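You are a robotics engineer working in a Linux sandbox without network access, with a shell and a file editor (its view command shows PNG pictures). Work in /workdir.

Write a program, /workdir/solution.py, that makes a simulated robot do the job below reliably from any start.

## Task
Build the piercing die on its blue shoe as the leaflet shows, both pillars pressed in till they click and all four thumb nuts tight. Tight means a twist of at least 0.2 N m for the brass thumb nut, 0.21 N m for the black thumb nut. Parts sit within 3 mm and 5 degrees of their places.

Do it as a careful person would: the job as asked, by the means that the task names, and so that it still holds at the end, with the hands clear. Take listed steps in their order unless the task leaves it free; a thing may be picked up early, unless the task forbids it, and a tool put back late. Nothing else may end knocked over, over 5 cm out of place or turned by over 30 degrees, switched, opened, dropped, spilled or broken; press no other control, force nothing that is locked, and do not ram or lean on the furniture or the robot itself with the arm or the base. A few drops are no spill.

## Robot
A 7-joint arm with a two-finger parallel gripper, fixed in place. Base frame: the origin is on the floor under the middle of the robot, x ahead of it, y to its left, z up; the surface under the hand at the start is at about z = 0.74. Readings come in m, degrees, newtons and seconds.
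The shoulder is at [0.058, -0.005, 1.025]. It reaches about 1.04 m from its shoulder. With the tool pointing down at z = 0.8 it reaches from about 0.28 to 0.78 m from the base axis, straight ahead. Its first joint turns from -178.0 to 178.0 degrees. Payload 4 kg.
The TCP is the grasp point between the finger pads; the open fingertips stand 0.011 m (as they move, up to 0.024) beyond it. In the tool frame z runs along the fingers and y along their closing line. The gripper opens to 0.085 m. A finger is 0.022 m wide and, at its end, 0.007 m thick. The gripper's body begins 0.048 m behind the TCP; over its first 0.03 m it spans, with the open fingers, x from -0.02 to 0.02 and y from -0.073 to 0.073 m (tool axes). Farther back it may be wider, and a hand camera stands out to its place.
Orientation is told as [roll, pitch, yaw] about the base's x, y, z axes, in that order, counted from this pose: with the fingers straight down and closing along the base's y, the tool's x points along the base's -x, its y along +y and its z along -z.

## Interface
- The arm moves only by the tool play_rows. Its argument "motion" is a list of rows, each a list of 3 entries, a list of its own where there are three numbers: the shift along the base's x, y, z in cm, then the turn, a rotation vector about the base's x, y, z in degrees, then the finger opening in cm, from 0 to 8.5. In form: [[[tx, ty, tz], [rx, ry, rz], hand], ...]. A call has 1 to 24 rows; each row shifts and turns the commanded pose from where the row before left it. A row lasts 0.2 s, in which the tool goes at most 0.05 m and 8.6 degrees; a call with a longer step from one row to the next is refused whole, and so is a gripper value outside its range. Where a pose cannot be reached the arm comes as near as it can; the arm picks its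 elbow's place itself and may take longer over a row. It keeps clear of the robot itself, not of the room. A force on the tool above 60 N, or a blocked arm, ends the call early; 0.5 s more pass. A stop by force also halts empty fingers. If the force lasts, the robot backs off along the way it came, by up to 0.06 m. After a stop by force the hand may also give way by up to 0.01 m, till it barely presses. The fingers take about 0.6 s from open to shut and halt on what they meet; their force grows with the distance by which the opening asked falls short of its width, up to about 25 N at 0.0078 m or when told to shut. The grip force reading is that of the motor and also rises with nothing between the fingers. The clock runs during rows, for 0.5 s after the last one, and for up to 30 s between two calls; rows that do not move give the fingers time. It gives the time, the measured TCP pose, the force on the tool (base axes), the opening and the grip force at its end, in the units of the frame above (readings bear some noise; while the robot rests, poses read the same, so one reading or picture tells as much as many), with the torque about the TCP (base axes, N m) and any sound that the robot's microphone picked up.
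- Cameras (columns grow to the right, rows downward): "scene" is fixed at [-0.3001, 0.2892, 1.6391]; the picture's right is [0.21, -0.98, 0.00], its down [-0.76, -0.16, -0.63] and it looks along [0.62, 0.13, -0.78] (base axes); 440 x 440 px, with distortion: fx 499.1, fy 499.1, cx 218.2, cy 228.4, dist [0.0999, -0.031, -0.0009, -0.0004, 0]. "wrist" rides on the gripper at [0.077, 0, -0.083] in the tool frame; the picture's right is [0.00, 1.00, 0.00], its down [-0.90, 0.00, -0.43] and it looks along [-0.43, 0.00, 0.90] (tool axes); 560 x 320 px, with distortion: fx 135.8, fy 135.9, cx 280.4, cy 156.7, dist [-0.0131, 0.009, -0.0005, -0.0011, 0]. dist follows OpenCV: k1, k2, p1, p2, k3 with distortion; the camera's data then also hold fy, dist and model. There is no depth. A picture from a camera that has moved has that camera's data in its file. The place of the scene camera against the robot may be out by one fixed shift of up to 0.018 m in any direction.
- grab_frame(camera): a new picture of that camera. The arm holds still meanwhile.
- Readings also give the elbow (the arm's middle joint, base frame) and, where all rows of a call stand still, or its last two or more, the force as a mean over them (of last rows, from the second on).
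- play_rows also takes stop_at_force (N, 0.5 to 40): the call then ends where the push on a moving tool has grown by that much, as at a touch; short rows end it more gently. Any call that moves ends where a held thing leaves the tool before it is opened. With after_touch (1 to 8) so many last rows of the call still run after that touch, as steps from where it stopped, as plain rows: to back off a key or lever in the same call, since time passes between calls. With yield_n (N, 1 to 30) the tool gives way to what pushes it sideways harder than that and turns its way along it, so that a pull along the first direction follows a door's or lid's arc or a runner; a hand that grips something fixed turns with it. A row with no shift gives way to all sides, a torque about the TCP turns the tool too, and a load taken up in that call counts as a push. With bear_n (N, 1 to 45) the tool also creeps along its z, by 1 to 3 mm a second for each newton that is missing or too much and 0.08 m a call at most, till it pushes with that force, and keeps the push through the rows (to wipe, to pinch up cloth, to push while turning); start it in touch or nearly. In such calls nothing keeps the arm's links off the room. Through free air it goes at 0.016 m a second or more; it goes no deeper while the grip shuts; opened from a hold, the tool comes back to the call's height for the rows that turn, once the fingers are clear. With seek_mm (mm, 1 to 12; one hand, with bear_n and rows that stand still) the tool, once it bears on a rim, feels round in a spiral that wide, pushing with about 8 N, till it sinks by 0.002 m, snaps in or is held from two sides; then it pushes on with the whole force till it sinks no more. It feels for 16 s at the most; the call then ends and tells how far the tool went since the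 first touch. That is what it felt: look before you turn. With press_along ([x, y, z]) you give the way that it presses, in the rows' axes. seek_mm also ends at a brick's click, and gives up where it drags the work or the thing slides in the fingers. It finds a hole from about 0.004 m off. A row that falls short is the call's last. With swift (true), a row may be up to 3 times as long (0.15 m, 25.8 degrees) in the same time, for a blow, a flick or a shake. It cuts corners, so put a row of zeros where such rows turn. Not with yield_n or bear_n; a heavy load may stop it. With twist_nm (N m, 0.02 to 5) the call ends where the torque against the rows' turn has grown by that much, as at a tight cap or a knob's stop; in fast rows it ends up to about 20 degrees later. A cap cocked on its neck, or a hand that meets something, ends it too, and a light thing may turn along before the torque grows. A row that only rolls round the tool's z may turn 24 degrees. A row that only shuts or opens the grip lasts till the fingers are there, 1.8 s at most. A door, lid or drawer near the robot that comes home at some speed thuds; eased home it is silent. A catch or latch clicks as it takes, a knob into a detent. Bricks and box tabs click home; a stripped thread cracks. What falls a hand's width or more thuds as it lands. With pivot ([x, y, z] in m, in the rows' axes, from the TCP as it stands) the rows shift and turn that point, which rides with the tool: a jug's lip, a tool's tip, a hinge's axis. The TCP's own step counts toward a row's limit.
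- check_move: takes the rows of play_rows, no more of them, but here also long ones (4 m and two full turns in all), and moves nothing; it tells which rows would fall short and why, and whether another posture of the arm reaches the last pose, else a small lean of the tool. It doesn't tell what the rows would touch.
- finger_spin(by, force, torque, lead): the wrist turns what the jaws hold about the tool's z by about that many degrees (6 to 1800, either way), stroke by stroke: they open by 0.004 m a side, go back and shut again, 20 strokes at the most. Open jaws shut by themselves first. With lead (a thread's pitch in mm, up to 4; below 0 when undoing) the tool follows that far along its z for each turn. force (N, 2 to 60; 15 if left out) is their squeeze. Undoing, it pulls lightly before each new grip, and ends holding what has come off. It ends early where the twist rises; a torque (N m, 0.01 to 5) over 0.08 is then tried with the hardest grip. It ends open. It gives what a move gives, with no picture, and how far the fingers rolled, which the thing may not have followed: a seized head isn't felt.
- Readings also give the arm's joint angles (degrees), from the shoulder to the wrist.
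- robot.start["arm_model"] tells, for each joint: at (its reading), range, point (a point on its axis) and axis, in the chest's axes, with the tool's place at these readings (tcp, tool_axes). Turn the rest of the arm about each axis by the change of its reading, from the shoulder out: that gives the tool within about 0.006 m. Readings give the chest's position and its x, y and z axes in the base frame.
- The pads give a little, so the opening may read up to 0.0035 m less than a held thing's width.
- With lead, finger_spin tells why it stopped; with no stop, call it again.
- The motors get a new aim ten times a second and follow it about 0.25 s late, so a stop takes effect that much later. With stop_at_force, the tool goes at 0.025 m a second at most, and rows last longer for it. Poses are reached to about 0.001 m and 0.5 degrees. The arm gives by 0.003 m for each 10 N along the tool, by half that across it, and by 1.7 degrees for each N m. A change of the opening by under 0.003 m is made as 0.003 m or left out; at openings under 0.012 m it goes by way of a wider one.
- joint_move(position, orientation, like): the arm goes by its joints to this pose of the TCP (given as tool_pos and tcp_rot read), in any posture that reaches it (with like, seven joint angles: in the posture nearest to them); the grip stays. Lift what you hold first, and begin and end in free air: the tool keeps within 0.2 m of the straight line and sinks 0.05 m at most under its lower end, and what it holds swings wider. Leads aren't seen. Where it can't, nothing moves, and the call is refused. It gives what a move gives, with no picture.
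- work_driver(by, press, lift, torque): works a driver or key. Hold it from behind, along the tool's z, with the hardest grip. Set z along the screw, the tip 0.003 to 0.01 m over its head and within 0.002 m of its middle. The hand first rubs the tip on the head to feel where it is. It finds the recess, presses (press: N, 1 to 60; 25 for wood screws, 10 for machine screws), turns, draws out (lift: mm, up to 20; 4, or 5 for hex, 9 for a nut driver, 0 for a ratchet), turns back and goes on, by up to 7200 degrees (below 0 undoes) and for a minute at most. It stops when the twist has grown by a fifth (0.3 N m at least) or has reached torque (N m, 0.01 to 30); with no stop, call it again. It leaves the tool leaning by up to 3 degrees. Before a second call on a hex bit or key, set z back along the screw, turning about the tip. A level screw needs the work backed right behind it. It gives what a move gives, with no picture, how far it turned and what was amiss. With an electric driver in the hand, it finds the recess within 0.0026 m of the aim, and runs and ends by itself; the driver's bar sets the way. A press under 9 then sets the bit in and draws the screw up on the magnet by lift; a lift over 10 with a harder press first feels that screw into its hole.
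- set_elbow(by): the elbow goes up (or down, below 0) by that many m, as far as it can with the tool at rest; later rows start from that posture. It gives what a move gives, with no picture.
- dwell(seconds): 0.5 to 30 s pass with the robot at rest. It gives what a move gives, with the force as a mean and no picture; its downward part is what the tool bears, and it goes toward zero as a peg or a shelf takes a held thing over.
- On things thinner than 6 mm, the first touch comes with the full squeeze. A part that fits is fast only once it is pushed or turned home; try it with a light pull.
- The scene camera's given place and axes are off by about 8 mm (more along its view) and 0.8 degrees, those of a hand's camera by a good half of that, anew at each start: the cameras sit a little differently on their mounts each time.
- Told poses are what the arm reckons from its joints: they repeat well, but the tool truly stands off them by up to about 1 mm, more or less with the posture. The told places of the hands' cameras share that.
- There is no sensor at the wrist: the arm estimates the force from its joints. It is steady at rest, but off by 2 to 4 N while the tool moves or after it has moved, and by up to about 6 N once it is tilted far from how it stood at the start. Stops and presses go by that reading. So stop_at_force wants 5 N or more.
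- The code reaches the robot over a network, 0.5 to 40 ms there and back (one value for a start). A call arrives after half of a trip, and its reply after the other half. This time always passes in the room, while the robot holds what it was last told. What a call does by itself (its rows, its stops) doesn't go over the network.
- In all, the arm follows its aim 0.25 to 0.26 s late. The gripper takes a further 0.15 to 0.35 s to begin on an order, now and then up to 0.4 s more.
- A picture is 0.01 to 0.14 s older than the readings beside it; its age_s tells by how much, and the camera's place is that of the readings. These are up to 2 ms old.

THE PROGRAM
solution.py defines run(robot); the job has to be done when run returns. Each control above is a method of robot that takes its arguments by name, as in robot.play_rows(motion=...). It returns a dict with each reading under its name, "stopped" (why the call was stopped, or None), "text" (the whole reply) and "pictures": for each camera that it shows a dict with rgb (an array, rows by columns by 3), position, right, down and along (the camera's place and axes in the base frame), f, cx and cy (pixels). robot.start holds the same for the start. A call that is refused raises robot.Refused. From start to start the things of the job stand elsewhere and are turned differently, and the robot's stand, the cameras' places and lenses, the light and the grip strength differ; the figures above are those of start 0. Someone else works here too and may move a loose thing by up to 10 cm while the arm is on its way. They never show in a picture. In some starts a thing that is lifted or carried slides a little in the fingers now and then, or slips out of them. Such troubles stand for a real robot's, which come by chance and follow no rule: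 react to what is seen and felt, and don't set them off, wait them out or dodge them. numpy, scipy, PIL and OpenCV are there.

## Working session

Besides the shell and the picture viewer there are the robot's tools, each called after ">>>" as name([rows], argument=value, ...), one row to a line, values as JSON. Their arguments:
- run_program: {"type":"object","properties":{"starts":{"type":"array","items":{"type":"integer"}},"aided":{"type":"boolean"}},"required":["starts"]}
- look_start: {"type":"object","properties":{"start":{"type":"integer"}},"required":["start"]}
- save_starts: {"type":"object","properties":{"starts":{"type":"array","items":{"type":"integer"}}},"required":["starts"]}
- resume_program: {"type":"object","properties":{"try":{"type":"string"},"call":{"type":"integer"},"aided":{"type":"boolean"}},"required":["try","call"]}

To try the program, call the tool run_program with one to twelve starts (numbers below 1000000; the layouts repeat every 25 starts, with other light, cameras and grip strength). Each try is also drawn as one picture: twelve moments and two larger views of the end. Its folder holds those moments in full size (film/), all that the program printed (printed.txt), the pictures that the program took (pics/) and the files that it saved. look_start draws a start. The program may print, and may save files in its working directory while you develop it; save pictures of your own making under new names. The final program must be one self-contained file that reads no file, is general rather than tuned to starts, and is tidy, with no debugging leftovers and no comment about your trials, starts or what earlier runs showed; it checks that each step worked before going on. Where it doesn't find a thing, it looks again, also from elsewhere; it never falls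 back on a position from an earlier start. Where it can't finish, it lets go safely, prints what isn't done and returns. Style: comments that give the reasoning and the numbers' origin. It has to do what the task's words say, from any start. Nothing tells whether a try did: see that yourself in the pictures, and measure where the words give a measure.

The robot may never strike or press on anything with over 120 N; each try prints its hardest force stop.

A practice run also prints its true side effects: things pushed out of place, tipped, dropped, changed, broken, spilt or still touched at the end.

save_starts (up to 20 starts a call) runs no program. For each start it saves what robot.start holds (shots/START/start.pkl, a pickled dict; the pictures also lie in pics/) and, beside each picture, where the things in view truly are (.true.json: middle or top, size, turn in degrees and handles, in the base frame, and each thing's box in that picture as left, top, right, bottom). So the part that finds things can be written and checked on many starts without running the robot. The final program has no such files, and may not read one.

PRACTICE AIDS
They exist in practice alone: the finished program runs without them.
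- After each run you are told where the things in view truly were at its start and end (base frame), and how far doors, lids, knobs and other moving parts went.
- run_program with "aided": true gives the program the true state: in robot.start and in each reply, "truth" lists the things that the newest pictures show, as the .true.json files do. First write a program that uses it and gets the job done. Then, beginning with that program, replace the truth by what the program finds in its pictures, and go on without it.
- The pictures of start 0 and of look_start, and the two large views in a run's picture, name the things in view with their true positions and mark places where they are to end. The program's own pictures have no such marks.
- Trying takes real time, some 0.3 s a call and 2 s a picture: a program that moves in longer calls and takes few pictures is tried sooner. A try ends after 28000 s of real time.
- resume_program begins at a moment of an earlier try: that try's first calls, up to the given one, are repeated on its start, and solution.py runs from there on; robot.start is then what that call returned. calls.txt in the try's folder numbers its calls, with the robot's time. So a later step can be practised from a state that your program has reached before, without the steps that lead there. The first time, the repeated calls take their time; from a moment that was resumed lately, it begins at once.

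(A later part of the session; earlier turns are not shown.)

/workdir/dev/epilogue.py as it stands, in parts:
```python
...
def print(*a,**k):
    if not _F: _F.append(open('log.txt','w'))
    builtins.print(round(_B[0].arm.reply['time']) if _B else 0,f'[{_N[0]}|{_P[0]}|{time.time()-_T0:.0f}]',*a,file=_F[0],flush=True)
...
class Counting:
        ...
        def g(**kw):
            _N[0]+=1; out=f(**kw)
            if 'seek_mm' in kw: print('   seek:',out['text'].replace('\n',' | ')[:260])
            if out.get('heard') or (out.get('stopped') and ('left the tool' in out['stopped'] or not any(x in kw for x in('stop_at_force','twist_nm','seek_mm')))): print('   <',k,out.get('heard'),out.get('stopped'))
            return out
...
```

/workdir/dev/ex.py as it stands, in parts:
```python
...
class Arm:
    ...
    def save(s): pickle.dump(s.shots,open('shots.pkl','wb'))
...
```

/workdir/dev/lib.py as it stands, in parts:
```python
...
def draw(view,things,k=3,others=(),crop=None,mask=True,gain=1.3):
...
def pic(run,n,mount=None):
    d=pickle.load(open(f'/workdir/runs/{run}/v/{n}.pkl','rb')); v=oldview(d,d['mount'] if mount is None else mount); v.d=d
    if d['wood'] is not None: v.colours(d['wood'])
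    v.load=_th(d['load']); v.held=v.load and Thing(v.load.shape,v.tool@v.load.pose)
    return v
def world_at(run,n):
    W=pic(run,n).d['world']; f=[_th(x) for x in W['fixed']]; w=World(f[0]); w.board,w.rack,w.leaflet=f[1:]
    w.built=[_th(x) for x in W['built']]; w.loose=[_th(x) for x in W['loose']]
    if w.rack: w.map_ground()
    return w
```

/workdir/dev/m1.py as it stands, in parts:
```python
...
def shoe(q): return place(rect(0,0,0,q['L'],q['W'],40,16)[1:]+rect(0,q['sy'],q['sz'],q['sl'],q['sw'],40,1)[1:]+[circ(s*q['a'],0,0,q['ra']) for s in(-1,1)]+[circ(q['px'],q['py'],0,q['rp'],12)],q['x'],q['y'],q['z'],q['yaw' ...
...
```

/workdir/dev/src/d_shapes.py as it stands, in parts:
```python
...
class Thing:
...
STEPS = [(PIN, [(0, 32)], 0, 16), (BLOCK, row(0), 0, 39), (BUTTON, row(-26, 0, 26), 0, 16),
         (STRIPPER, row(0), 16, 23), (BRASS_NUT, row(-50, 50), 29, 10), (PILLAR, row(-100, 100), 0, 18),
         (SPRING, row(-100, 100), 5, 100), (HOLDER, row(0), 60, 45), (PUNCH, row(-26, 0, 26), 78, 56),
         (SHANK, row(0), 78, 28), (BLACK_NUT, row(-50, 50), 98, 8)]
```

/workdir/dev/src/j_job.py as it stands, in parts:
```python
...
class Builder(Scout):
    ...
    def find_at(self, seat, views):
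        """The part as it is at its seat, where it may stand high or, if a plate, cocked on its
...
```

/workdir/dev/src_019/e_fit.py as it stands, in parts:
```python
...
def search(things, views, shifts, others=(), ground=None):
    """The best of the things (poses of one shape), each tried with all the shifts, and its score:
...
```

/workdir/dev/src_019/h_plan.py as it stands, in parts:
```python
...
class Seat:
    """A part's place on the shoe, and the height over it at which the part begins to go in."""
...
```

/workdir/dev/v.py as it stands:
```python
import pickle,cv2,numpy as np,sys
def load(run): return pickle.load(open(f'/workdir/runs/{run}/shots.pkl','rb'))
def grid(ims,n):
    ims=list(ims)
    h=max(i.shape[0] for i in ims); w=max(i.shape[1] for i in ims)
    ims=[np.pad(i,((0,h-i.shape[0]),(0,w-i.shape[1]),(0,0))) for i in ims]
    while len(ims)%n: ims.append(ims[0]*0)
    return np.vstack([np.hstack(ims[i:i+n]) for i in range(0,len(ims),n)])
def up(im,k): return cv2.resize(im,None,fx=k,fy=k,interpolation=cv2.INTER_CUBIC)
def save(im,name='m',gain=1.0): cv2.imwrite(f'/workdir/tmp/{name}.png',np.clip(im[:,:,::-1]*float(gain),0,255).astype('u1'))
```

View /workdir/tmp/m.png

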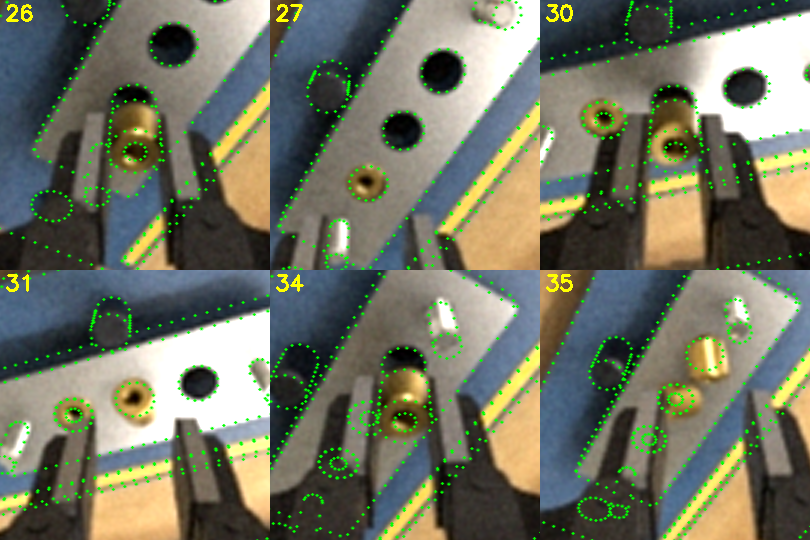

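```bash
cd /workdir; python3 - <<'EOF'
import re,glob
for f in sorted(glob.glob('runs/020_*/log.txt')+glob.glob('runs/019_*/log.txt')):
    L=open(f).read().replace('np.float64','').splitlines(); part=''
    for i,l in enumerate(L):
        if '==' in l: part=l.split('== ')[1]
        if ' slide ' in l:
            m=re.search(r'slide (\S+) (\S+) \[(.*?)\]',l); g=L[i+1]
            m2=re.search(r'gauge \[(.*?)\] (\S+) (\S+)',g)
            v=[float(x) for x in m2.group(1).split()]
            if float(m.group(1))-float(m.group(2))>0.04 or max(map(abs,v))>1.6 or float(m2.group(2))>2:
                nxt=[x for x in L[i+2:i+5] if 'down' in x]
                print(f.split('/')[1],part,l.split(' ',1)[1],'|',g.split('] ',1)[1],'|',nxt[0].split('] ',1)[1][:28] if nxt else '')
EOF
```

```text
019_start10 7 brass thumb nut 50.0 [227|7|176] slide 0.56 0.52 [-3. -0.  6.] | gauge [ 0.3 -0.4  1.1] 0.7 0.76 | nut down 6.5 [0.7 0.4] [ 3. 
019_start10 17 black thumb nut -50.0 [508|49|685] slide 0.44 0.39 [-0. -0.  5.] | gauge [0.  0.  2.4] 1.0 0.68 | nut down 5.2 [0.4 0.3] [ 1. 
020_start12 7 brass thumb nut 50.0 [261|50|710] slide 0.51 0.47 [-3.  0.  4.]  | gauge [0.4 0.1 0. ] 0.2 0.78 | nut down 7.6 [-0.6  0.5] [-4
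020_start2 5 stripper plate 0.0 [168|47|345] slide 0.53 0.53 [ 1.  0. -1.]  | gauge [-0.4 -0.   1.5] 2.2 0.75 | 
020_start2 5 stripper plate 0.0 [203|60|391] slide 0.54 0.54 [0. 0. 1.]  | gauge [0.2 0.  2. ] 2.6 0.8 | 
020_start2 8 guide pillar -100.0 [464|108|925] slide 0.45 0.41 [-3.  0.  6.]  | gauge [ 0.7 -0.3  0.1] 0.5 0.82 | 
020_start3 4 die button 26.0 [120|34|308] slide 0.51 0.47 [-3.  0.  6.]  | gauge [-0.3  0.1  0. ] 0.0 0.61 | 
020_start3 4 die button 26.0 [123|35|314] slide 0.44 0.37 [-3.  0.  7.] SLID | gauge [-3.5  0.3  6.5] 0.3 0.77 | down 10.4 [ 0.1 -0.1] [ 0.  
020_start4 2 die button -26.0 [96|30|193] slide 0.43 0.37 [-3.  0.  7.]  | gauge [ 0.9  0.2 -0. ] 0.3 0.6 | down 9.7 [-0.3 -0.2] [-0. -2
020_start4 7 brass thumb nut 50.0 [266|53|565] slide 0.66 0.62 [-3.  0.  4.]  | gauge [-0.4  0.  -0. ] 1.4 0.69 | nut down 7.2 [0.2 0.3] [-0. 
020_start4 15 piercing punch 26.0 [489|88|989] slide 0.36 0.31 [ 3.  0. -1.]  | gauge [ 0.5 -1.   0. ] 0.3 0.72 | down 1.1 [0.6 0.2] [ 0. -2. 
020_start5 4 die button 26.0 [158|40|347] slide 0.44 0.43 [-1.  0.  4.]  | gauge [ 0.2 -0.   0.1] 4.0 0.58 | 
020_start5 5 stripper plate 0.0 [203|50|404] slide 0.47 0.3 [-3.  0. 10.] SLID | gauge [-1.9  0.5  6.7] 4.4 0.81 | down 18.6 [-0.3  0.6] [-1. -
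020_start5 7 brass thumb nut 50.0 [290|57|652] slide 0.48 0.49 [ 0. -0.  1.]  | gauge [ 0.1 -0.4 -0. ] 2.4 0.68 | 
020_start5 7 brass thumb nut 50.0 [316|63|687] slide 0.63 0.59 [-3.  0.  5.]  | gauge [ 0.4 -0.3  0. ] 0.6 0.56 | nut down 7.1 [0.2 0.2] [-0. 
020_start5 11 die spring 100.0 [446|79|957] slide 0.62 0.58 [-3. -0.  3.]  | gauge [-0.9  0.1  0. ] 0.6 0.86 | down -0.2 [ 0.2 -0.4] [-0. -
020_start5 15 piercing punch 26.0 [527|95|1064] slide 0.36 0.31 [ 3.  0. -0.]  | gauge [ 0.2 -0.4  0. ] 0.0 0.49 | down 0.5 [-0.1 -0.2] [-1. -0
020_start6 3 die button 0.0 [139|45|247] slide 0.54 0.5 [-3.  0.  5.]  | gauge [ 0.5 -0.   0. ] 0.1 0.64 | 
020_start6 11 die spring 100.0 [488|92|963] slide 0.55 0.48 [-3.  0.  6.] SLID | gauge [-1.1  0.1  3.7] 4.3 0.84 | down 95.4 [0.4 0.5] [-0. -3.
020_start6 17 black thumb nut -50.0 [620|117|1250] slide 0.5 0.34 [2. 0. 3.] SLID | gauge [0.3 0.3 4.3] 0.8 0.63 | 
020_start9 2 die button -26.0 [94|30|209] slide 0.39 0.35 [-3.  0.  6.]  | gauge [0.4 0.1 0. ] 0.0 0.54 | down 10.0 [0.4 0.3] [ 1.  0.
020_start9 3 die button 0.0 [110|33|228] slide 0.51 0.47 [-3.  0.  7.]  | gauge [ 1.9 -0.3  0. ] 0.0 0.62 | 
020_start9 3 die button 0.0 [113|34|234] slide 0.4 0.36 [3. 0. 2.]  | gauge [-0.2  0.3  0. ] 0.3 0.81 | down 10.3 [ 0.5 -0.3] [2. 0.
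020_start9 4 die button 26.0 [155|47|291] slide 0.44 0.37 [-3. -0.  7.] SLID | gauge [-3.1 -0.1  6.6] 1.3 0.7 | down 9.3 [0.  0.1] [1. 1. 1.
```

```bash
cd /workdir; for s in 6 11; do echo "=== $s"; sed -n '/== 5 strip/,/== 6/p' runs/020_start$s/log.txt | grep -v "seek:" | sed 's/np.float64//g; s/stopped in row.*//' | cut -c1-150; done; echo; sed -n '/== 8 guide/,$p' runs/020_start12/log.txt | grep -v "seek:" | sed 's/np.float64//g; s/stopped in row.*//' | cut -c1-150 | head -40
```

```text
=== 6
312 [171|51|292] == 5 stripper plate 0.0
312 [171|51|293] aside stripper plate 1.9 0.2 lean 10 10 wrist -19 -39 tilt 0
318 [173|52|295] again stripper plate 0.66 [0. 0. 0.]
318 [173|52|295] take [0. 0. 0.] joints [ 17.  37. -24. 105.  33.  35. -48.]
323 [177|52|300] grip 0.0359 [ 0.2  0.1 -0.5]
323 [178|53|300] slide 0.63 0.63 [ 0. -0.  1.] 
323 [178|53|300] gauge [0.7 0.1 0.4] 0.5 0.71
344 [191|56|319] study stripper plate -> ('stripper plate', (0.61), array([-360.8, -109.1,  -15.5]), (0.0), 188)
344 [191|56|319] plan stripper plate 0.2 0.2 lean 10 10 wrist -27 -68
350 [193|57|322] again stripper plate 0.65 [-1.  0.  0.]
350 [193|57|322] take [0.1 0.1 0. ] joints [ 18.  39. -18.  99.   8.  52. -34.]
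356 [197|57|327] grip 0.0359 [ 0.6 -0.6  0.3]
356 [198|58|328] slide 0.63 0.63 [-0.  0.  1.] 
356 [198|58|328] gauge [ 0.3 -0.5  0. ] 0.4 0.8
365 [202|59|337] slide 0.5 0.48 [-2. -0.  3.] 
365 [202|59|337] gauge [-0.4 -0.  -0. ] 0.3 0.65
365 [202|59|337] aim [ 0.7 -0.1 -0.1] 0.02 0.94 [(0.6)]
372 [207|59|345] down -0.1 [0.1 0.5] [ 1.  1. -2.] 
375 [211|60|348] aim [0.4 0.1 0.4] -0.02 0.88 [(0.0)]
375 [211|60|348] seated 0.53 [0. 0. 1.] 1.8
398 [219|60|370] touched [1.9 2. ] False
422 [227|60|398] touched [-0.   2.1] False
422 [227|60|398] TROUBLE it is not home
438 [237|63|407] aim [ 0.1  0.5 -0.1] -0.03 0.84 [(0.0)]
438 [237|63|407] seated 0.45 [ 0.   0.5 -1. ] 0.0
438 [237|63|407] == 6 brass thumb nut -50.0
=== 11
229 [135|36|222] == 5 stripper plate 0.0
229 [135|36|223] plan stripper plate 0.0 0.0 lean 0 0 wrist 30 79
234 [137|37|225] again stripper plate 0.64 [ 1. -2.  0.]
234 [137|37|225] take [ 0.9 -1.4  0. ] joints [ 22.  45. -51. 107.  44.  50. -10.]
240 [141|37|230] grip 0.036 [-0.2 -0.  -0. ]
240 [142|38|231] slide 0.6 0.6 [-1.  0.  2.] 
240 [142|38|231] gauge [ 1.  -0.5  0.1] 0.4 0.87
247 [145|39|240] slide 0.58 0.58 [-2. -0.  1.] 
247 [145|39|240] gauge [-0.6  0.1 -0. ] 0.1 0.79
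247 [145|39|240] aim [-0.2  0.1  0.4] -0.01 0.98 [(0.2)]
254 [150|39|249] down -0.5 [0.6 0.3] [ 1. -0.  4.] None
258 [154|40|255] aim [-0.3 -0.1  0.1] -0.0 0.9 [(0.0)]
258 [154|40|255] seated 0.48 [-0.5  0.5  2. ] 1.8
281 [162|40|282] touched [2.  0.2] False
303 [170|40|310] touched [2.1 1.6] False
303 [170|40|310] TROUBLE it is not home
320 [180|43|320] aim [ 0.3  0.2 -0. ] 0.01 0.82 [(0.0)]
320 [180|43|320] seated 0.52 [ 0.5 -0.5 -1. ] 0.0
320 [180|43|320] == 6 brass thumb nut -50.0

741 [341|54|947] == 8 guide pillar -100.0
741 [341|54|948] plan guide pillar 0.3 0.2 lean 10 10 wrist 4 -1
746 [343|55|950] take [ 0.2 -0.   0. ] joints [70. 60. -8. 31.  6. 80.  2.]
752 [347|55|953] grip 0.0189 [-0.1  0.3  0. ]
752 [348|56|954] slide 0.44 0.45 [-1. -0. -1.] 
752 [348|56|954] gauge [-0.9 -0.1 -0. ] 0.1 0.81
758 [351|57|958] slide 0.35 0.33 [ 3. -0. -3.] 
758 [351|57|958] gauge [0.9 0.2 0.1] 0.6 0.64
758 [351|57|958] aim [-0.5  0.6  0.1] -0.1 0.89 [(0.7)]
765 [356|57|965] down 1.3 [0.2 0.5] [-2. -0.  1.] 
768 [357|57|970] press 0.4 False [-2. -2. 14.]
772 [361|58|974] aim [-0.6  0.6 -0.1] -0.1 0.89 [(0.0)]
772 [361|58|974] seated 0.45 [ 0.5 -0.5 -1. ] 0.0
778 [364|58|987]    < play_rows snap None
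785 [365|58|988] TROUBLE the arm was held up (out of reach)
806 [375|61|999] aim [-0.4  0.2  0.2] -0.04 0.83 [(0.0)]
806 [375|61|999] seated 0.36 [ 0.5 -0.5  0. ] 0.0
836 [391|69|1029] plan guide pillar 0.3 0.3 lean 20 20 wrist 33 -1
854 [393|70|1036] take [ 0.3 -0.2  0. ] joints [ 66.  60. -24.  35.  12.  70.  28.]
860 [397|70|1039] grip 0.0189 [-0.2  0.8  0.1]
860 [398|71|1040] slide 0.35 0.36 [0. 0. 0.] 
860 [398|71|1040] gauge [0.5 0.3 0.2] 0.6 0.6
866 [400|71|1046] TROUBLE the arm was held up (out of reach)
890 [411|74|1064] aim [-0.5  0.1  0.1] -0.04 0.82 [(0.0)]
890 [411|74|1064] seated 0.37 [ 0.5  0.  -1. ] 0.0
947 [433|85|1109] study guide pillar -> ('guide pillar', (0.42), array([-115.5,  156.7,  -14.6]), (84.7), -90)
947 [433|85|1111] plan guide pillar 1.1 0.7 lean 45 40 wrist -21 57
959 [436|86|1116] again guide pillar 0.52 [-5. -4.  0.]
959 [436|86|1116] take [-4.3 -3.6  0. ] joints [ 79.  52.  24.  92.  -3.  -3. -23.]
962 [438|86|1119] TROUBLE the fingers met something on the way down
986 [448|89|1131] aim [-0.2  0.1  0.2] -0.06 0.81 [(0.0)]
986 [448|89|1131] seated 0.38 [ 0.5 -0.5  0. ] 0.0
1048 [473|100|1177] study guide pillar -> ('guide pillar', (0.4), array([-115.8,  131.1,  -12.9]), (97.0), 90)
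1156 [514|119|1268] study die spring -> ('die spring', (0.19), array([-315.7, -332.7,  -13.2]), (72.9), -45)
1171 [521|122|1278] study die spring -> ('die spring', (0.18), array([-364.1, -430.9,  -17.1]), (89.2), 56)
1171 [521|122|1278] study guide pillar -> None
1171 [521|122|1278] Stopped: no guide pillar is to be seen. Not fitted: guide pillar, guide pillar, die spring, die spring, punch holder, piercing pun
1179 [525|122|1282] END
```

```bash
cd /workdir; cat dev/src/f_find.py
```

```text
# ---------------------------------------------------------------------------------------------
# Finding things
# ---------------------------------------------------------------------------------------------

TABLE_TOP = 0.74  # about; the touch on the shoe tells it exactly
SHOE_RISE = 0.034  # of the shoe's top over the table: a 12 mm board and the 22 mm shoe


def spot_shoe(view, grid, count=1):
    """The best places for a blue slab of the shoe's size on something that is not blue, with
    scores up to 1.3. Which way round it lies is left open."""
    def paint(x, y):
        slab, near, far = (inside(x, y, 0.25, 0.11, margin) for margin in (0, 0.008, 0.03))
        return (mean_over(inside(x, y, 0.24, 0.08)) + 0.3 * mean_over(slab)
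                - 0.3 * mean_over(near & ~slab) - 1.5 * mean_over(far & ~near))
    blue, seen = grid.warp(view, ramp(blueness(view.rgb), -0.04, 0.04), TABLE_TOP + SHOE_RISE)
    return best_matches(grid, TABLE_TOP + SHOE_RISE, blue * seen, paint, 0.18, np.arange(0, 180, 4), count)


def fit_shoe(view, rough):
    """The shoe in a view from above, or None. The yellow stripe tells its front from its back."""
    tries = [Thing(SHOE, rough @ level((0, 0, 0), yaw + flip)) for yaw in np.arange(-6, 7, 1.5) for flip in (0, 180)]
    shoe, _ = search(tries, [view], lattice(0.024, 0.002, (-0.006, 0, 0.006)))
    shoe.pose, share = refine(shoe, [view], slack_of((5, 5, 5), (0, 0, 3)))
    front, back = (np.median(blueness(view.sample(view.project(shoe.pose(box_corners(
        np.linspace(-0.1, 0.1, 21), [y], [0])))))) for y in (-0.0483, 0.0483))
    return shoe if share > 0.6 and front < -0.1 and back > 0 else None


def tint_of_wood(shoe, views):
    """The tint of the board, from a band round the shoe."""
    grid = Grid(shoe.pose, (0.17, 0.09), 0.003)
    band = ~inside(*np.moveaxis(grid.local, -1, 0), 0.25, 0.11, 0.01)
    return np.median([grid.fuse(views, [view.tint[..., i] for view in views], shoe.pose.p[2] - 0.022)[band]
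                      for i in range(3)], 1)


class Ground:
    """A map of the heights that things can rest on."""

    def __init__(self, frame, table_top, things):
        self.grid = Grid(frame, (0.7, 0.5), MM)
        self.heights = np.full(self.grid.local.shape[:2], table_top, np.float32)
        solids = [(thing.pose.p[2] + solid[6], thing, solid) for thing in things for solid in thing.shape.solids]
        for top, thing, solid in sorted(solids, key=lambda entry: entry[0]):
            cells = self.cells(thing.pose(rim_of(solid, 0))).astype(np.int32)
            cv2.fillConvexPoly(self.heights, cv2.convexHull(cells), float(top))

    def cells(self, points):
        local = (points - self.grid.frame.p) @ self.grid.frame.R[:, :2]
        return np.clip(np.round((local + self.grid.half) / MM), 0, np.array(self.heights.shape[::-1]) - 1).astype(int)

    def under(self, points):
        cells = self.cells(points)
        return self.heights[cells[..., 1], cells[..., 0]]

    def bears(self, thing):
        """Whether an upright thing is well supported: a round one has no step near it, and a plate
        has the ground close under the middle half of its length."""
        shape = thing.shape
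        foot = rim_of(shape.solids[0], 0) * (1.25 if shape.round else 0.5)
        return np.abs(self.under(thing.pose(foot)) - thing.pose.p[2]).max() < 2 * MM

    def rest(self, thing, shifts):
        """The shifts with the rise or fall that puts the thing on the ground."""
        points = thing.pose(thing.shape.corners) + shifts[:, None]
        return shifts + (self.under(points) - points[..., 2]).max(1)[:, None] * UP


def best_views(views, point, count):
    """The nearest views that show the point."""
    showing = [view for view in views if view.sees(view.project(point))]
    return sorted(showing, key=lambda view: np.linalg.norm(view.camera.p - point))[:count]


def find_board(shoe, views):
    """The board's rim is a step from its own tint to that of the table. The shoe lies square on it."""
    def paint(x, y):
        inner, board, outer = (inside(x, y, *BOARD.size[:2], margin) for margin in (-0.02, 0, 0.015))
        return mean_over(board & ~inner) - mean_over(outer & ~board)
    z, grid = shoe.pose.p[2] - 0.022, Grid(shoe.pose, (0.55, 0.33), 0.003)
    wood = grid.fuse(views, [view.layers["board"] * (1 - view.layers["red"]) for view in views], z)
    rough, _ = best_matches(grid, z, wood, paint, 0.42, [0])[0]
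    board, _ = search([Thing(BOARD, rough)], views, lattice(0.012, 0.002), [shoe])
    return Thing(BOARD, refine(board, views, slack_of((3, 3, 0), (0, 0, 1)), [shoe])[0])


def find_leaflet(shoe, views):
    """The leaflet's foot is a long straight step from bare table to pale paper behind the shoe.
    If none shows, the hand keeps off all of the space behind the shoe."""
    def paint(x, y):
        return mean_over(inside(x, y - 0.007, 0.43, 0.014)) - mean_over(inside(x, y + 0.007, 0.43, 0.014))
    z, grid = shoe.pose.p[2] - SHOE_RISE, Grid(shoe.pose @ level((0, 0.21, 0)), (0.36, 0.11), 0.003)
    paper = grid.fuse(views, [view.layers["grey"] + view.layers["blue"] for view in views], z)
    foot, score = best_matches(grid, z, paper, paint, 0.23, np.arange(-20, 21))[0]
    if score < 0.4:
        foot = (shoe.pose @ level((0, 0.15, 0))).at_height(z)
    return Thing(LEAFLET, foot @ Pose(R=turn([1, 0, 0], -30)))


def alike_in_colour(a, b):
    return a.colour == b.colour or {a.colour, b.colour} == {"grey", "black"}


def spot(shape, views, grid, z, count, lying=False, known=()):
    """Places where a patch of the shape's colour, as large as its first solid, stands out from
    its surroundings. Known things of that colour, and the leaflet, are blanked out first."""
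    _, _, hx, hy, radius, low, high = shape.solids[0]
    length, width = (high - low, 2 * radius) if lying else (2 * (hx + radius), 2 * (hy + radius))
    disc = shape.round and not lying

    def paint(x, y):
        body, near, far = (np.hypot(x, y) < radius + margin if disc else inside(x, y, length, width, margin)
                           for margin in (0, 0.003, 0.011))
        return mean_over(body) - 0.7 * mean_over(far & ~near)
    alike = [thing for thing in known if alike_in_colour(thing.shape, shape) or thing.shape is LEAFLET]
    layer = grid.fuse(views, [view.layers[shape.colour] * view.clear_of(alike) for view in views], z)
    # Off the board, cloths and the floor make patches far wider than the shape.
    wide = cv2.getStructuringElement(cv2.MORPH_ELLIPSE, (2 * int((width / 2 + 0.015) / grid.cell) + 1,) * 2)
    layer -= cv2.morphologyEx(layer, cv2.MORPH_OPEN, wide) * ~inside(*np.moveaxis(grid.local, -1, 0), *BOARD.size[:2], 0.01)
    matches = best_matches(grid, z, layer, paint, np.hypot(length, width) / 2 + 0.015,
                           [0] if disc else np.arange(0, 180, 4), count)
    return [pose for pose, score in matches if score > 0.2]


def find_rack(board, shoe, views):
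    grid = Grid(board.pose, (0.42, 0.2), 0.002)
    for rough in spot(RACK, views, grid, board.pose.p[2] + RACK.size[2], 3):
        near = best_views(views, rough.p, 3)
        rack, score = search([Thing(RACK, rough @ level((0, 0, 0), yaw)) for yaw in np.arange(-4.5, 5, 1.5)],
                             near, lattice(0.014, 0.002), [shoe])
        if score > 0.25:
            return Thing(RACK, refine(rack, near, slack_of((3, 3, 0), (0, 0, 2)), [shoe])[0])
    raise Trouble("the rack is not to be seen")


def placed(part, centre, R):
    """The part turned by R, with the middle of its first solid at centre."""
    return Thing(part, Pose(centre - R[:, 2] * (part.foot + part.top) / 2, R))


def leanings(tilts, step):
    """Rotations that lean the z axis by each of the tilts, in directions about step degrees apart."""
    return [turn(bearing(way), tilt) for tilt in tilts
            for way in np.linspace(0, 360, max(1, round(360 * np.sin(np.radians(tilt)) / step)), endpoint=False)]


def stances(part, rough, tipped):
    """The ways a part may lie at a rough place: flat on its foot or, if tipped, any other way too."""
    if not part.round:
        # A plate can hang over the board's 12 mm edge by an end or by a side.
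        leans = [(0, 0), (0, -9), (0, -5), (0, 5), (0, 9), (-18, 0), (18, 0)] if tipped else [(0, 0)]
        turns = [rough.R @ turn(UP, yaw) @ turn([0, 1, 0], pitch) @ turn([1, 0, 0], roll)
                 for yaw in np.arange(-4.5, 5, 1.5) for roll, pitch in leans]
    elif not tipped:
        turns = [np.eye(3)]
    elif part.size[2] < 0.03:
        turns = leanings(np.arange(0, 91 if part.reversible else 181, 15), 18)
    else:
        # A long part can only lie flat, or with one end on a step. The turns move its ends by 4 mm.
        turns = [np.eye(3)] + leanings((78, 90, 102), np.degrees(0.004 / part.radius))
    return [placed(part, rough.p, R) for R in turns]


def overlap(a, b):
    """Whether two things would have to share more than the 2 mm by which a fit can be out."""
    if np.linalg.norm(a.middle - b.middle) > a.shape.radius + b.shape.radius:
        return False
    small, large = sorted((a, b), key=lambda thing: thing.shape.radius)
    return large.distance(np.vstack([small.pose(small.shape.skin), small.middle])).min() < -2 * MM


def top_shows(thing, views):
    """The share of a steel rod's top face that looks grey. Its flanks only mirror the wood."""
    face = thing.pose(rim_of(thing.shape.solids[0] * [1, 1, 1, 1, 0.5, 1, 1], thing.shape.top))
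    shares = [view.sample(view.project(face), view.layers["grey"]).mean() for view in views]
    return np.mean(shares) if shares else 0.0


def in_the_rack(world, views):
    """The parts that may stand in the rack's holes, with scores. The rack may face either way."""
    def tried(rack):
        things = [Thing(part, rack @ level(np.array(place) * MM)) for part, place in RACK_PLACES]
        return [(thing, top_shows(thing, best_views(views, thing.middle, 2))) for thing in things]
    return max((tried(world.rack.pose @ level((0, 0, 0), yaw)) for yaw in (0, 180)),
               key=lambda found: sum(score for _, score in found))


def on_the_ground(part, count, tipped, world, views):
    """Things that may be this part, with scores."""
    known = world.standing() + world.phantoms + [Thing(STRIPE, world.shoe.pose)]
    grid = Grid(world.board.pose, BOARD.high[:2] + world.margin, 0.002)
    z = world.board.pose.p[2] + (0.2 * part.width if tipped else 0.8 * part.top)
    long = part.round and part.size[2] > 0.03
    for rough in spot(part, views, grid, z, count + 3, tipped and long and part.top > 0.03, known):
        near = best_views(views, rough.p, 2 if tipped else 3)
        if near:
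            shifts = lattice(0.016 if long else 0.008 if part.round else 0.012, MM if part.round and not tipped else 2 * MM)
            yield search(stances(part, rough, tipped), near, shifts, world.near(rough.p), world.ground)


def find_parts(wanted, world, views):
    """Looks for the wanted parts (a list, with repeats). Those that clearly stand in their usual
    way join the world's loose things; other likely ones are returned, the likeliest first. Plates
    go first, so that their holes are not taken for nuts."""
    wanted, doubtful = list(wanted), []

    def sift(found, least, accepted):
        for thing, score in sorted(found, key=lambda entry: -entry[1]):
            if DEBUG > 1: print(least, thing.shape.name, round(score, 2), (world.shoe.pose.inv()(thing.middle) * 1000).round(), round(thing.pose.tilt))
            taken = world.loose + world.built + world.phantoms + doubtful
            if score > least and thing.shape in wanted and not any(overlap(thing, other) for other in taken):
                accepted.append(thing)
                if accepted is world.loose:
                    wanted.remove(thing.shape)

    def all_of(kind, tipped):
        return [found for part in dict.fromkeys(wanted) if part.round == kind and (tipped or part.stands)
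                for found in on_the_ground(part, wanted.count(part), tipped, world, views)]

    sift(in_the_rack(world, views), 0.4, world.loose)
    for kind in (False, True):
        sift([found for found in all_of(kind, False) if world.ground.bears(found[0])], 0.47 if kind else 0.42, world.loose)
        sift(all_of(kind, True), 0.33, doubtful)
    return doubtful


def identify(parts, rough, world, views):
    """Which of the parts lies at about the rough thing's place, and how, from close views, with
    its score. A small tilt on level ground is an error of the fit, and is taken out."""
    around, best = world.near(rough.middle, but=rough), (None, -1.0)
    place = level(rough.pose(UP * (rough.shape.foot + rough.shape.top) / 2), rough.pose.yaw)
    for part in parts:
        shifts = lattice(0.012 if part.size.max() > 0.03 else 0.006, 2 * MM)
        found = sorted((search([guess], views, shifts, around, world.ground) for guess in stances(part, place, True)),
                       key=lambda entry: -entry[1])
        for thing, _ in found[:5]:
            thing.pose, _ = refine(thing, views, slack_of(2, (8, 8, 0) if part.round else 4), around)
            score = search([thing], views, NO_SHIFT, around)[1]
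            if score > best[1]:
                best = (thing, score)
    thing, score = best
    if thing.shape.reversible and thing.pose.tilt > 90:
        thing.pose = frames_of(thing)[1]
    upright = placed(thing.shape, thing.pose(UP * (thing.shape.foot + thing.shape.top) / 2),
                     swing(thing.pose.axis, UP) @ thing.pose.R)
    rise = world.ground.rest(upright, NO_SHIFT)[0]
    if thing.pose.tilt < (10 if thing.shape.round else 2) and abs(rise[2]) < 2 * MM:
        upright.pose = upright.pose.shifted(rise)
        thing.pose, _ = refine(upright, views, slack_of((2, 2, 0), (0, 0, 0 if thing.shape.round else 2)), around)
    return thing, score


def seen_again(thing, world, view):
    """The thing's pose in a new view, or None if it is no longer at about its place."""
    part, around = thing.shape, world.near(thing.middle, but=thing)
    if not part.stands and thing.pose.tilt < 1:
        there = top_shows(thing, [view]) > 0.3
        return refine(thing, [view], slack_of((0.7, 0.7, 0), 0), around, radii=(2, 1.5))[0] if there else None
    spins = [0] if part.round else np.arange(-3, 4, 1.5)
    tries = [Thing(part, thing.pose @ level((0, 0, 0), yaw)) for yaw in spins]
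    found, score = search(tries, [view], lattice(0.008, MM), around)
    if DEBUG: print('again', part.name, round(score, 2), ((found.middle - thing.middle) * 1000).round(1))
    slack = slack_of((2, 2, 0), (0, 0, 0 if part.round else 2))
    return refine(found, [view], slack, around, (2, 1.5), level(found.middle))[0] if score > 0.4 else None
```

```bash
cd /workdir/dev; cat > t15.py <<'EOF'
from lib import *
import sys
# run, pictures, half, picture whose world is drawn, name of the loose thing to centre on
r=sys.argv[1]; ns=[int(x) for x in sys.argv[2].split(',')]; half=int(sys.argv[3]); w=world_at(r,int(sys.argv[4]))
t=[t for t in w.loose if t.shape.name.startswith(sys.argv[5])][-1]
ims=[]
for n in ns:
    v=pic(r,n); im=draw(v,[t],3,crop=(t.middle,half),mask=False).copy(); cv2.putText(im,str(n),(5,20),0,.7,(255,255,0),2); ims.append(im)
save(grid(ims,3))
EOF
python3 t15.py 020_start12 82,83,84,85,97,99 70 85 guide
```

```text
(no output)
```

View /workdir/tmp/m.png

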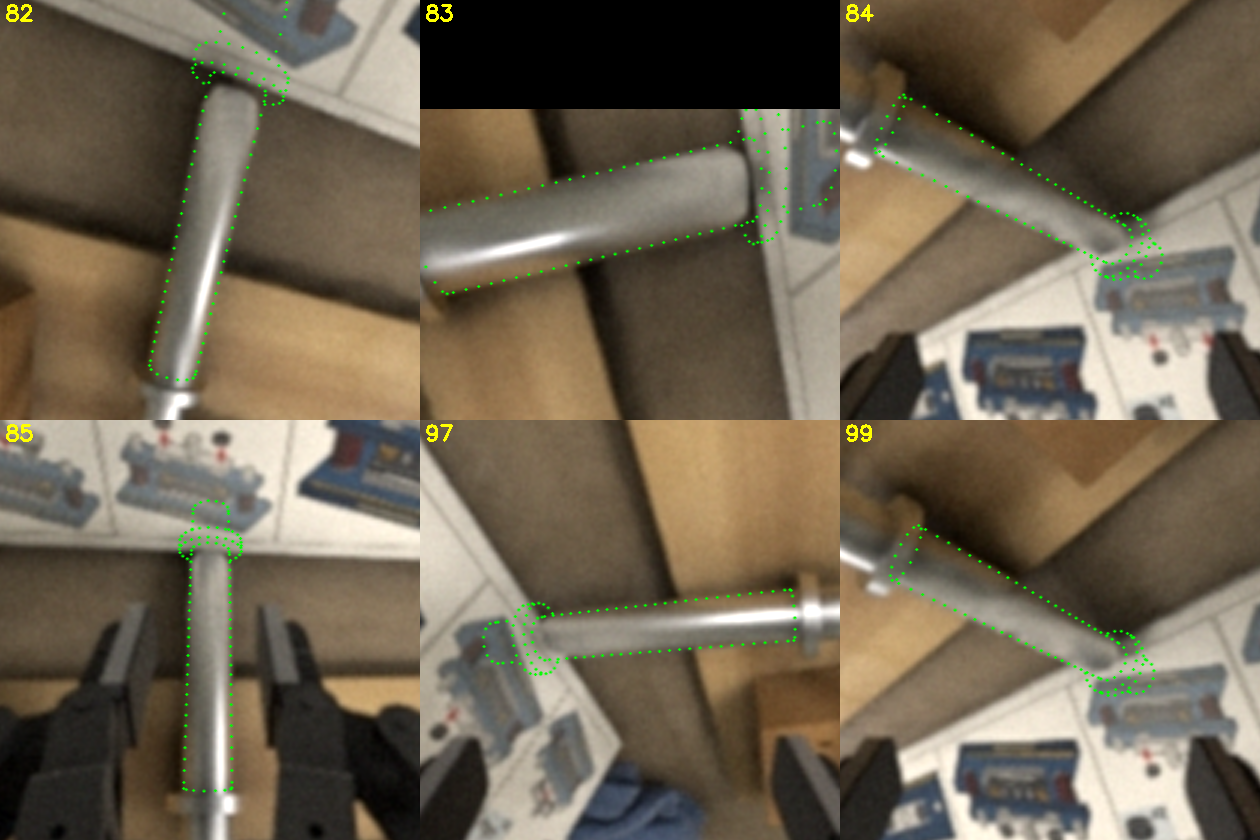

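```bash
cd /workdir; python3 - <<'EOF'
import re,glob
n={}
for f in sorted(glob.glob('runs/020_*/log.txt')+glob.glob('runs/019_*/log.txt')):
    L=open(f).read().replace('np.float64','').splitlines(); part=''
    for i,l in enumerate(L):
        if '==' in l: part=' '.join(l.split('== ')[1].split()[1:-1])
        if '] down' in l:
            n.setdefault(part,[]).append(float(l.split('down')[1].split()[0]))
            s=[x.split('] seek')[1].split('stopped')[0].replace('None','') for x in L[i+1:i+5] if '] seek' in x]
            if s: print(f.split('/')[1],part,l.split('] ',1)[1].split('stopped')[0],s)
for k,v in n.items(): print(k,sorted(v))
EOF
```

```text
020_start12 die button down 14.1 [0.  0.3] [-1. -1.  0.]  [' 6.7 [0. 0.] ']
020_start12 die button down 14.7 [0.4 1.1] [-2.  1.  0.]  [' 7.5 [-0.1  0.5] ']
020_start2 stop pin down 15.8 [0. 0.] [ 0. -1. -1.]  [' 0.4 [ 0.1 -0.4] ']
020_start2 die button down 14.5 [ 0.3 -0.1] [-2. -1.  1.]  [' 9.1 [ 0.4 -0.2] ']
020_start2 die spring down 6.2 [0.6 0.3] [ 1.  1. -4.]  [' -0.1 [1.4 1.5] ']
020_start2 piercing punch down 56.2 [-0.3 -0.2] [ 0. -1. -2.]  [' 53.7 [ 0.5 -0.9] ', ' 3.3 [ 1.2 -1.3] ']
020_start3 die block down 18.2 [-0.1 -0.7] [-3. -2. -7.]  [' -0.3 [ 0.3 -0.9] ']
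020_start3 die button down 15.9 [ 0.3 -0. ] [-2. -1. -1.]  [' 8.2 [ 1.2 -2.8] ']
020_start3 die button down 19.6 [0.2 0.6] [1. 2. 1.]  [' 13.7 [ 6.1 -1.9] ', ' 10.8 [ 7.4 -5.5] ']
020_start5 die button down 15.1 [ 0.  -0.3] [ 0. -1. -0.]  [' 7.8 [-0.7 -0.4] ']
020_start5 stripper plate down 18.6 [-0.3  0.6] [-1. -1. -2.]  [' -1.2 [-0.1  0.5] ']
020_start6 die spring down 95.4 [0.4 0.5] [-0. -3. -0.]  [' 16.3 [-5.2 -2.4] ']
020_start6 piercing punch down 56.3 [-0.4  0.3] [-0.  1.  1.]  [' 53.0 [-0.5  0.4] ', ' 0.7 [-0.7 -2.2] ']
020_start9 die block down 37.1 [ 0.1 -0.1] [ 1.  1. -5.]  [' 0.0 [-0.  -1.4] ']
guide pillar [1.0, 1.1, 1.1, 1.1, 1.3, 1.3, 1.3, 1.4, 1.4, 1.5, 1.6, 1.7, 1.8, 1.8, 3.7]
die spring [-1.8, -1.7, -0.8, -0.6, -0.4, -0.3, -0.3, -0.2, -0.0, -0.0, 0.1, 0.1, 6.2, 95.4]
punch holder [-1.6, -0.1, 0.1, 0.1, 0.2, 0.2, 0.3]
piercing punch [-0.2, 0.3, 0.3, 0.4, 0.5, 0.5, 0.5, 0.5, 0.7, 0.7, 0.7, 0.8, 0.8, 0.9, 0.9, 1.0, 1.1, 1.4, 3.7, 56.2, 56.3]
shank plate [-1.3, -0.3, -0.1, -0.0, 0.3, 0.4]
stop pin [0.4, 0.4, 0.6, 0.6, 0.7, 0.7, 0.9, 0.9, 0.9, 1.0, 15.8]
die block [-0.4, -0.3, -0.2, -0.2, -0.1, -0.1, -0.0, 0.1, 1.3, 18.2, 37.1]
die button [8.8, 9.0, 9.2, 9.3, 9.3, 9.5, 9.5, 9.6, 9.6, 9.6, 9.7, 9.7, 9.8, 9.8, 9.9, 9.9, 10.0, 10.1, 10.3, 10.4, 10.4, 14.1, 14.5, 14.7, 15.1, 15.9, 19.6]
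stripper plate [-0.9, -0.5, -0.2, -0.1, 0.0, 0.0, 18.6]
```

```bash
cd /workdir/dev; cat ed.py; cat > t16.py <<'EOF'
from lib import *
import re,collections
seats=[Seat(p,pl,h,e) for p,pls,h,e in STEPS for pl in pls]
res=collections.defaultdict(lambda:([],[]))
class B(Builder):
    def __init__(s): pass
for f in sorted(glob.glob('../runs/020_*/log.txt')):
    r=f.split('/')[2]; L=open(f).read().splitlines(); k=None
    for i,l in enumerate(L):
        if '==' in l and i and 'seated' in L[i-1]:
            k=int(l.split('== ')[1].split()[0]); n=int(re.search(r'\|(\d+)\|',L[i-1]).group(1))-1
            v=pic(r,n); b=B(); b.world=w=world_at(r,n)
            if len(w.built)!=k-1: continue
            f1,s1=b.find_at(seats[k-1],[v]); res[seats[k-1].part.name][0].append((round(s1,2),round((f1.pose.p[2]-w.shoe.pose(seats[k-1].local.p)[2])*1000)))
            w.built.append(Thing(seats[k-1].part,w.shoe.pose@seats[k-1].local))
            f2,s2=b.find_at(seats[k],[v]); res[seats[k].part.name][1].append(round(s2,2))
for k,(a,b) in res.items(): print(k,'\n  there',sorted(float(x[0]) for x in a),'z',sorted(x[1] for x in a),'\n  absent',sorted(map(float,b)))
EOF
python3 t16.py
```

```text
def sub(path, old, new, count=1):
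    path='/workdir/dev/src/'+path
    s=open(path).read(); assert s.count(old)>=1, (path, old); open(path,'w').write(s.replace(old,new) if count==0 else s.replace(old,new,count))
def between(path, a, b, new):
    path='/workdir/dev/src/'+path
    s=open(path).read(); i=s.index(a); j=s.index(b,i) if b else len(s); open(path,'w').write(s[:i]+new+s[j:])
stop pin 
  there [0.46, 0.49, 0.49, 0.49, 0.5, 0.51, 0.51, 0.51, 0.52, 0.53, 0.54] z [-1, -1, -1, -1, -1, -1, -1, 0, 0, 0, 0] 
  absent []
die block 
  there [0.43, 0.58, 0.58, 0.58, 0.59, 0.61, 0.61, 0.61] z [0, 0, 0, 0, 1, 1, 1, 1] 
  absent [0.12, 0.12, 0.12, 0.13, 0.13, 0.14, 0.14, 0.15, 0.16, 0.16, 0.16]
die button 
  there [0.4, 0.41, 0.42, 0.42, 0.43, 0.44, 0.44, 0.47, 0.48, 0.48, 0.48, 0.48, 0.49, 0.49, 0.49, 0.49, 0.5, 0.51, 0.52, 0.52, 0.53, 0.54, 0.54, 0.56, 0.56] z [-1, -1, -1, -1, -1, -1, -1, -1, -1, -1, -1, -1, -1, -1, -1, -1, -1, -1, -1, -1, -1, -1, 0, 1, 1] 
  absent [0.34, 0.35, 0.35, 0.35, 0.35, 0.36, 0.36, 0.36, 0.37, 0.37, 0.37, 0.37, 0.38, 0.38, 0.38, 0.38, 0.39, 0.39, 0.39, 0.39, 0.39, 0.4, 0.4, 0.4, 0.43, 0.44]
stripper plate 
  there [0.39, 0.48, 0.49, 0.52, 0.57] z [0, 0, 0, 0, 1] 
  absent [0.29, 0.32, 0.34, 0.38, 0.41, 0.41, 0.42]
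brass thumb nut 
  there [0.65, 0.67, 0.67, 0.67, 0.68, 0.69, 0.69, 0.7, 0.71, 0.72, 0.72, 0.72, 0.72, 0.74] z [-1, -1, -1, -1, -1, -1, -1, -1, -1, -1, -1, -1, -1, -1] 
  absent [0.01, 0.09, 0.1, 0.1, 0.15, 0.15, 0.16, 0.16, 0.17, 0.18, 0.2, 0.2]
guide pillar 
  there [0.43, 0.45, 0.46, 0.47, 0.47, 0.47] z [-1, -1, -1, -1, -1, 0] 
  absent [0.0, 0.0, 0.1, 0.1, 0.11, 0.11, 0.13, 0.13, 0.15, 0.17]
die spring 
  there [0.45, 0.48, 0.49, 0.49, 0.5, 0.51, 0.55, 0.56, 0.57, 0.6, 0.61, 0.64] z [-1, -1, -1, -1, -1, -1, -1, -1, -1, -1, 0, 1] 
  absent [0.12, 0.13, 0.13, 0.15, 0.16, 0.16, 0.16, 0.16, 0.16]
punch holder 
  there [0.43, 0.46, 0.46, 0.46, 0.47, 0.47] z [-1, -1, -1, -1, -1, 0] 
  absent [0.13, 0.19, 0.19, 0.2, 0.21, 0.21]
piercing punch 
  there [0.54, 0.55, 0.56, 0.57, 0.57, 0.57, 0.58, 0.59] z [0, 0, 0, 0, 1, 1, 1, 1] 
  absent [0.1, 0.1, 0.11, 0.12, 0.12, 0.13, 0.14, 0.14, 0.33, 0.35, 0.39, 0.4]
shank plate 
  there [0.62] z [1] 
  absent [0.17, 0.18]
black thumb nut 
  there [] z [] 
  absent [0.16]
```

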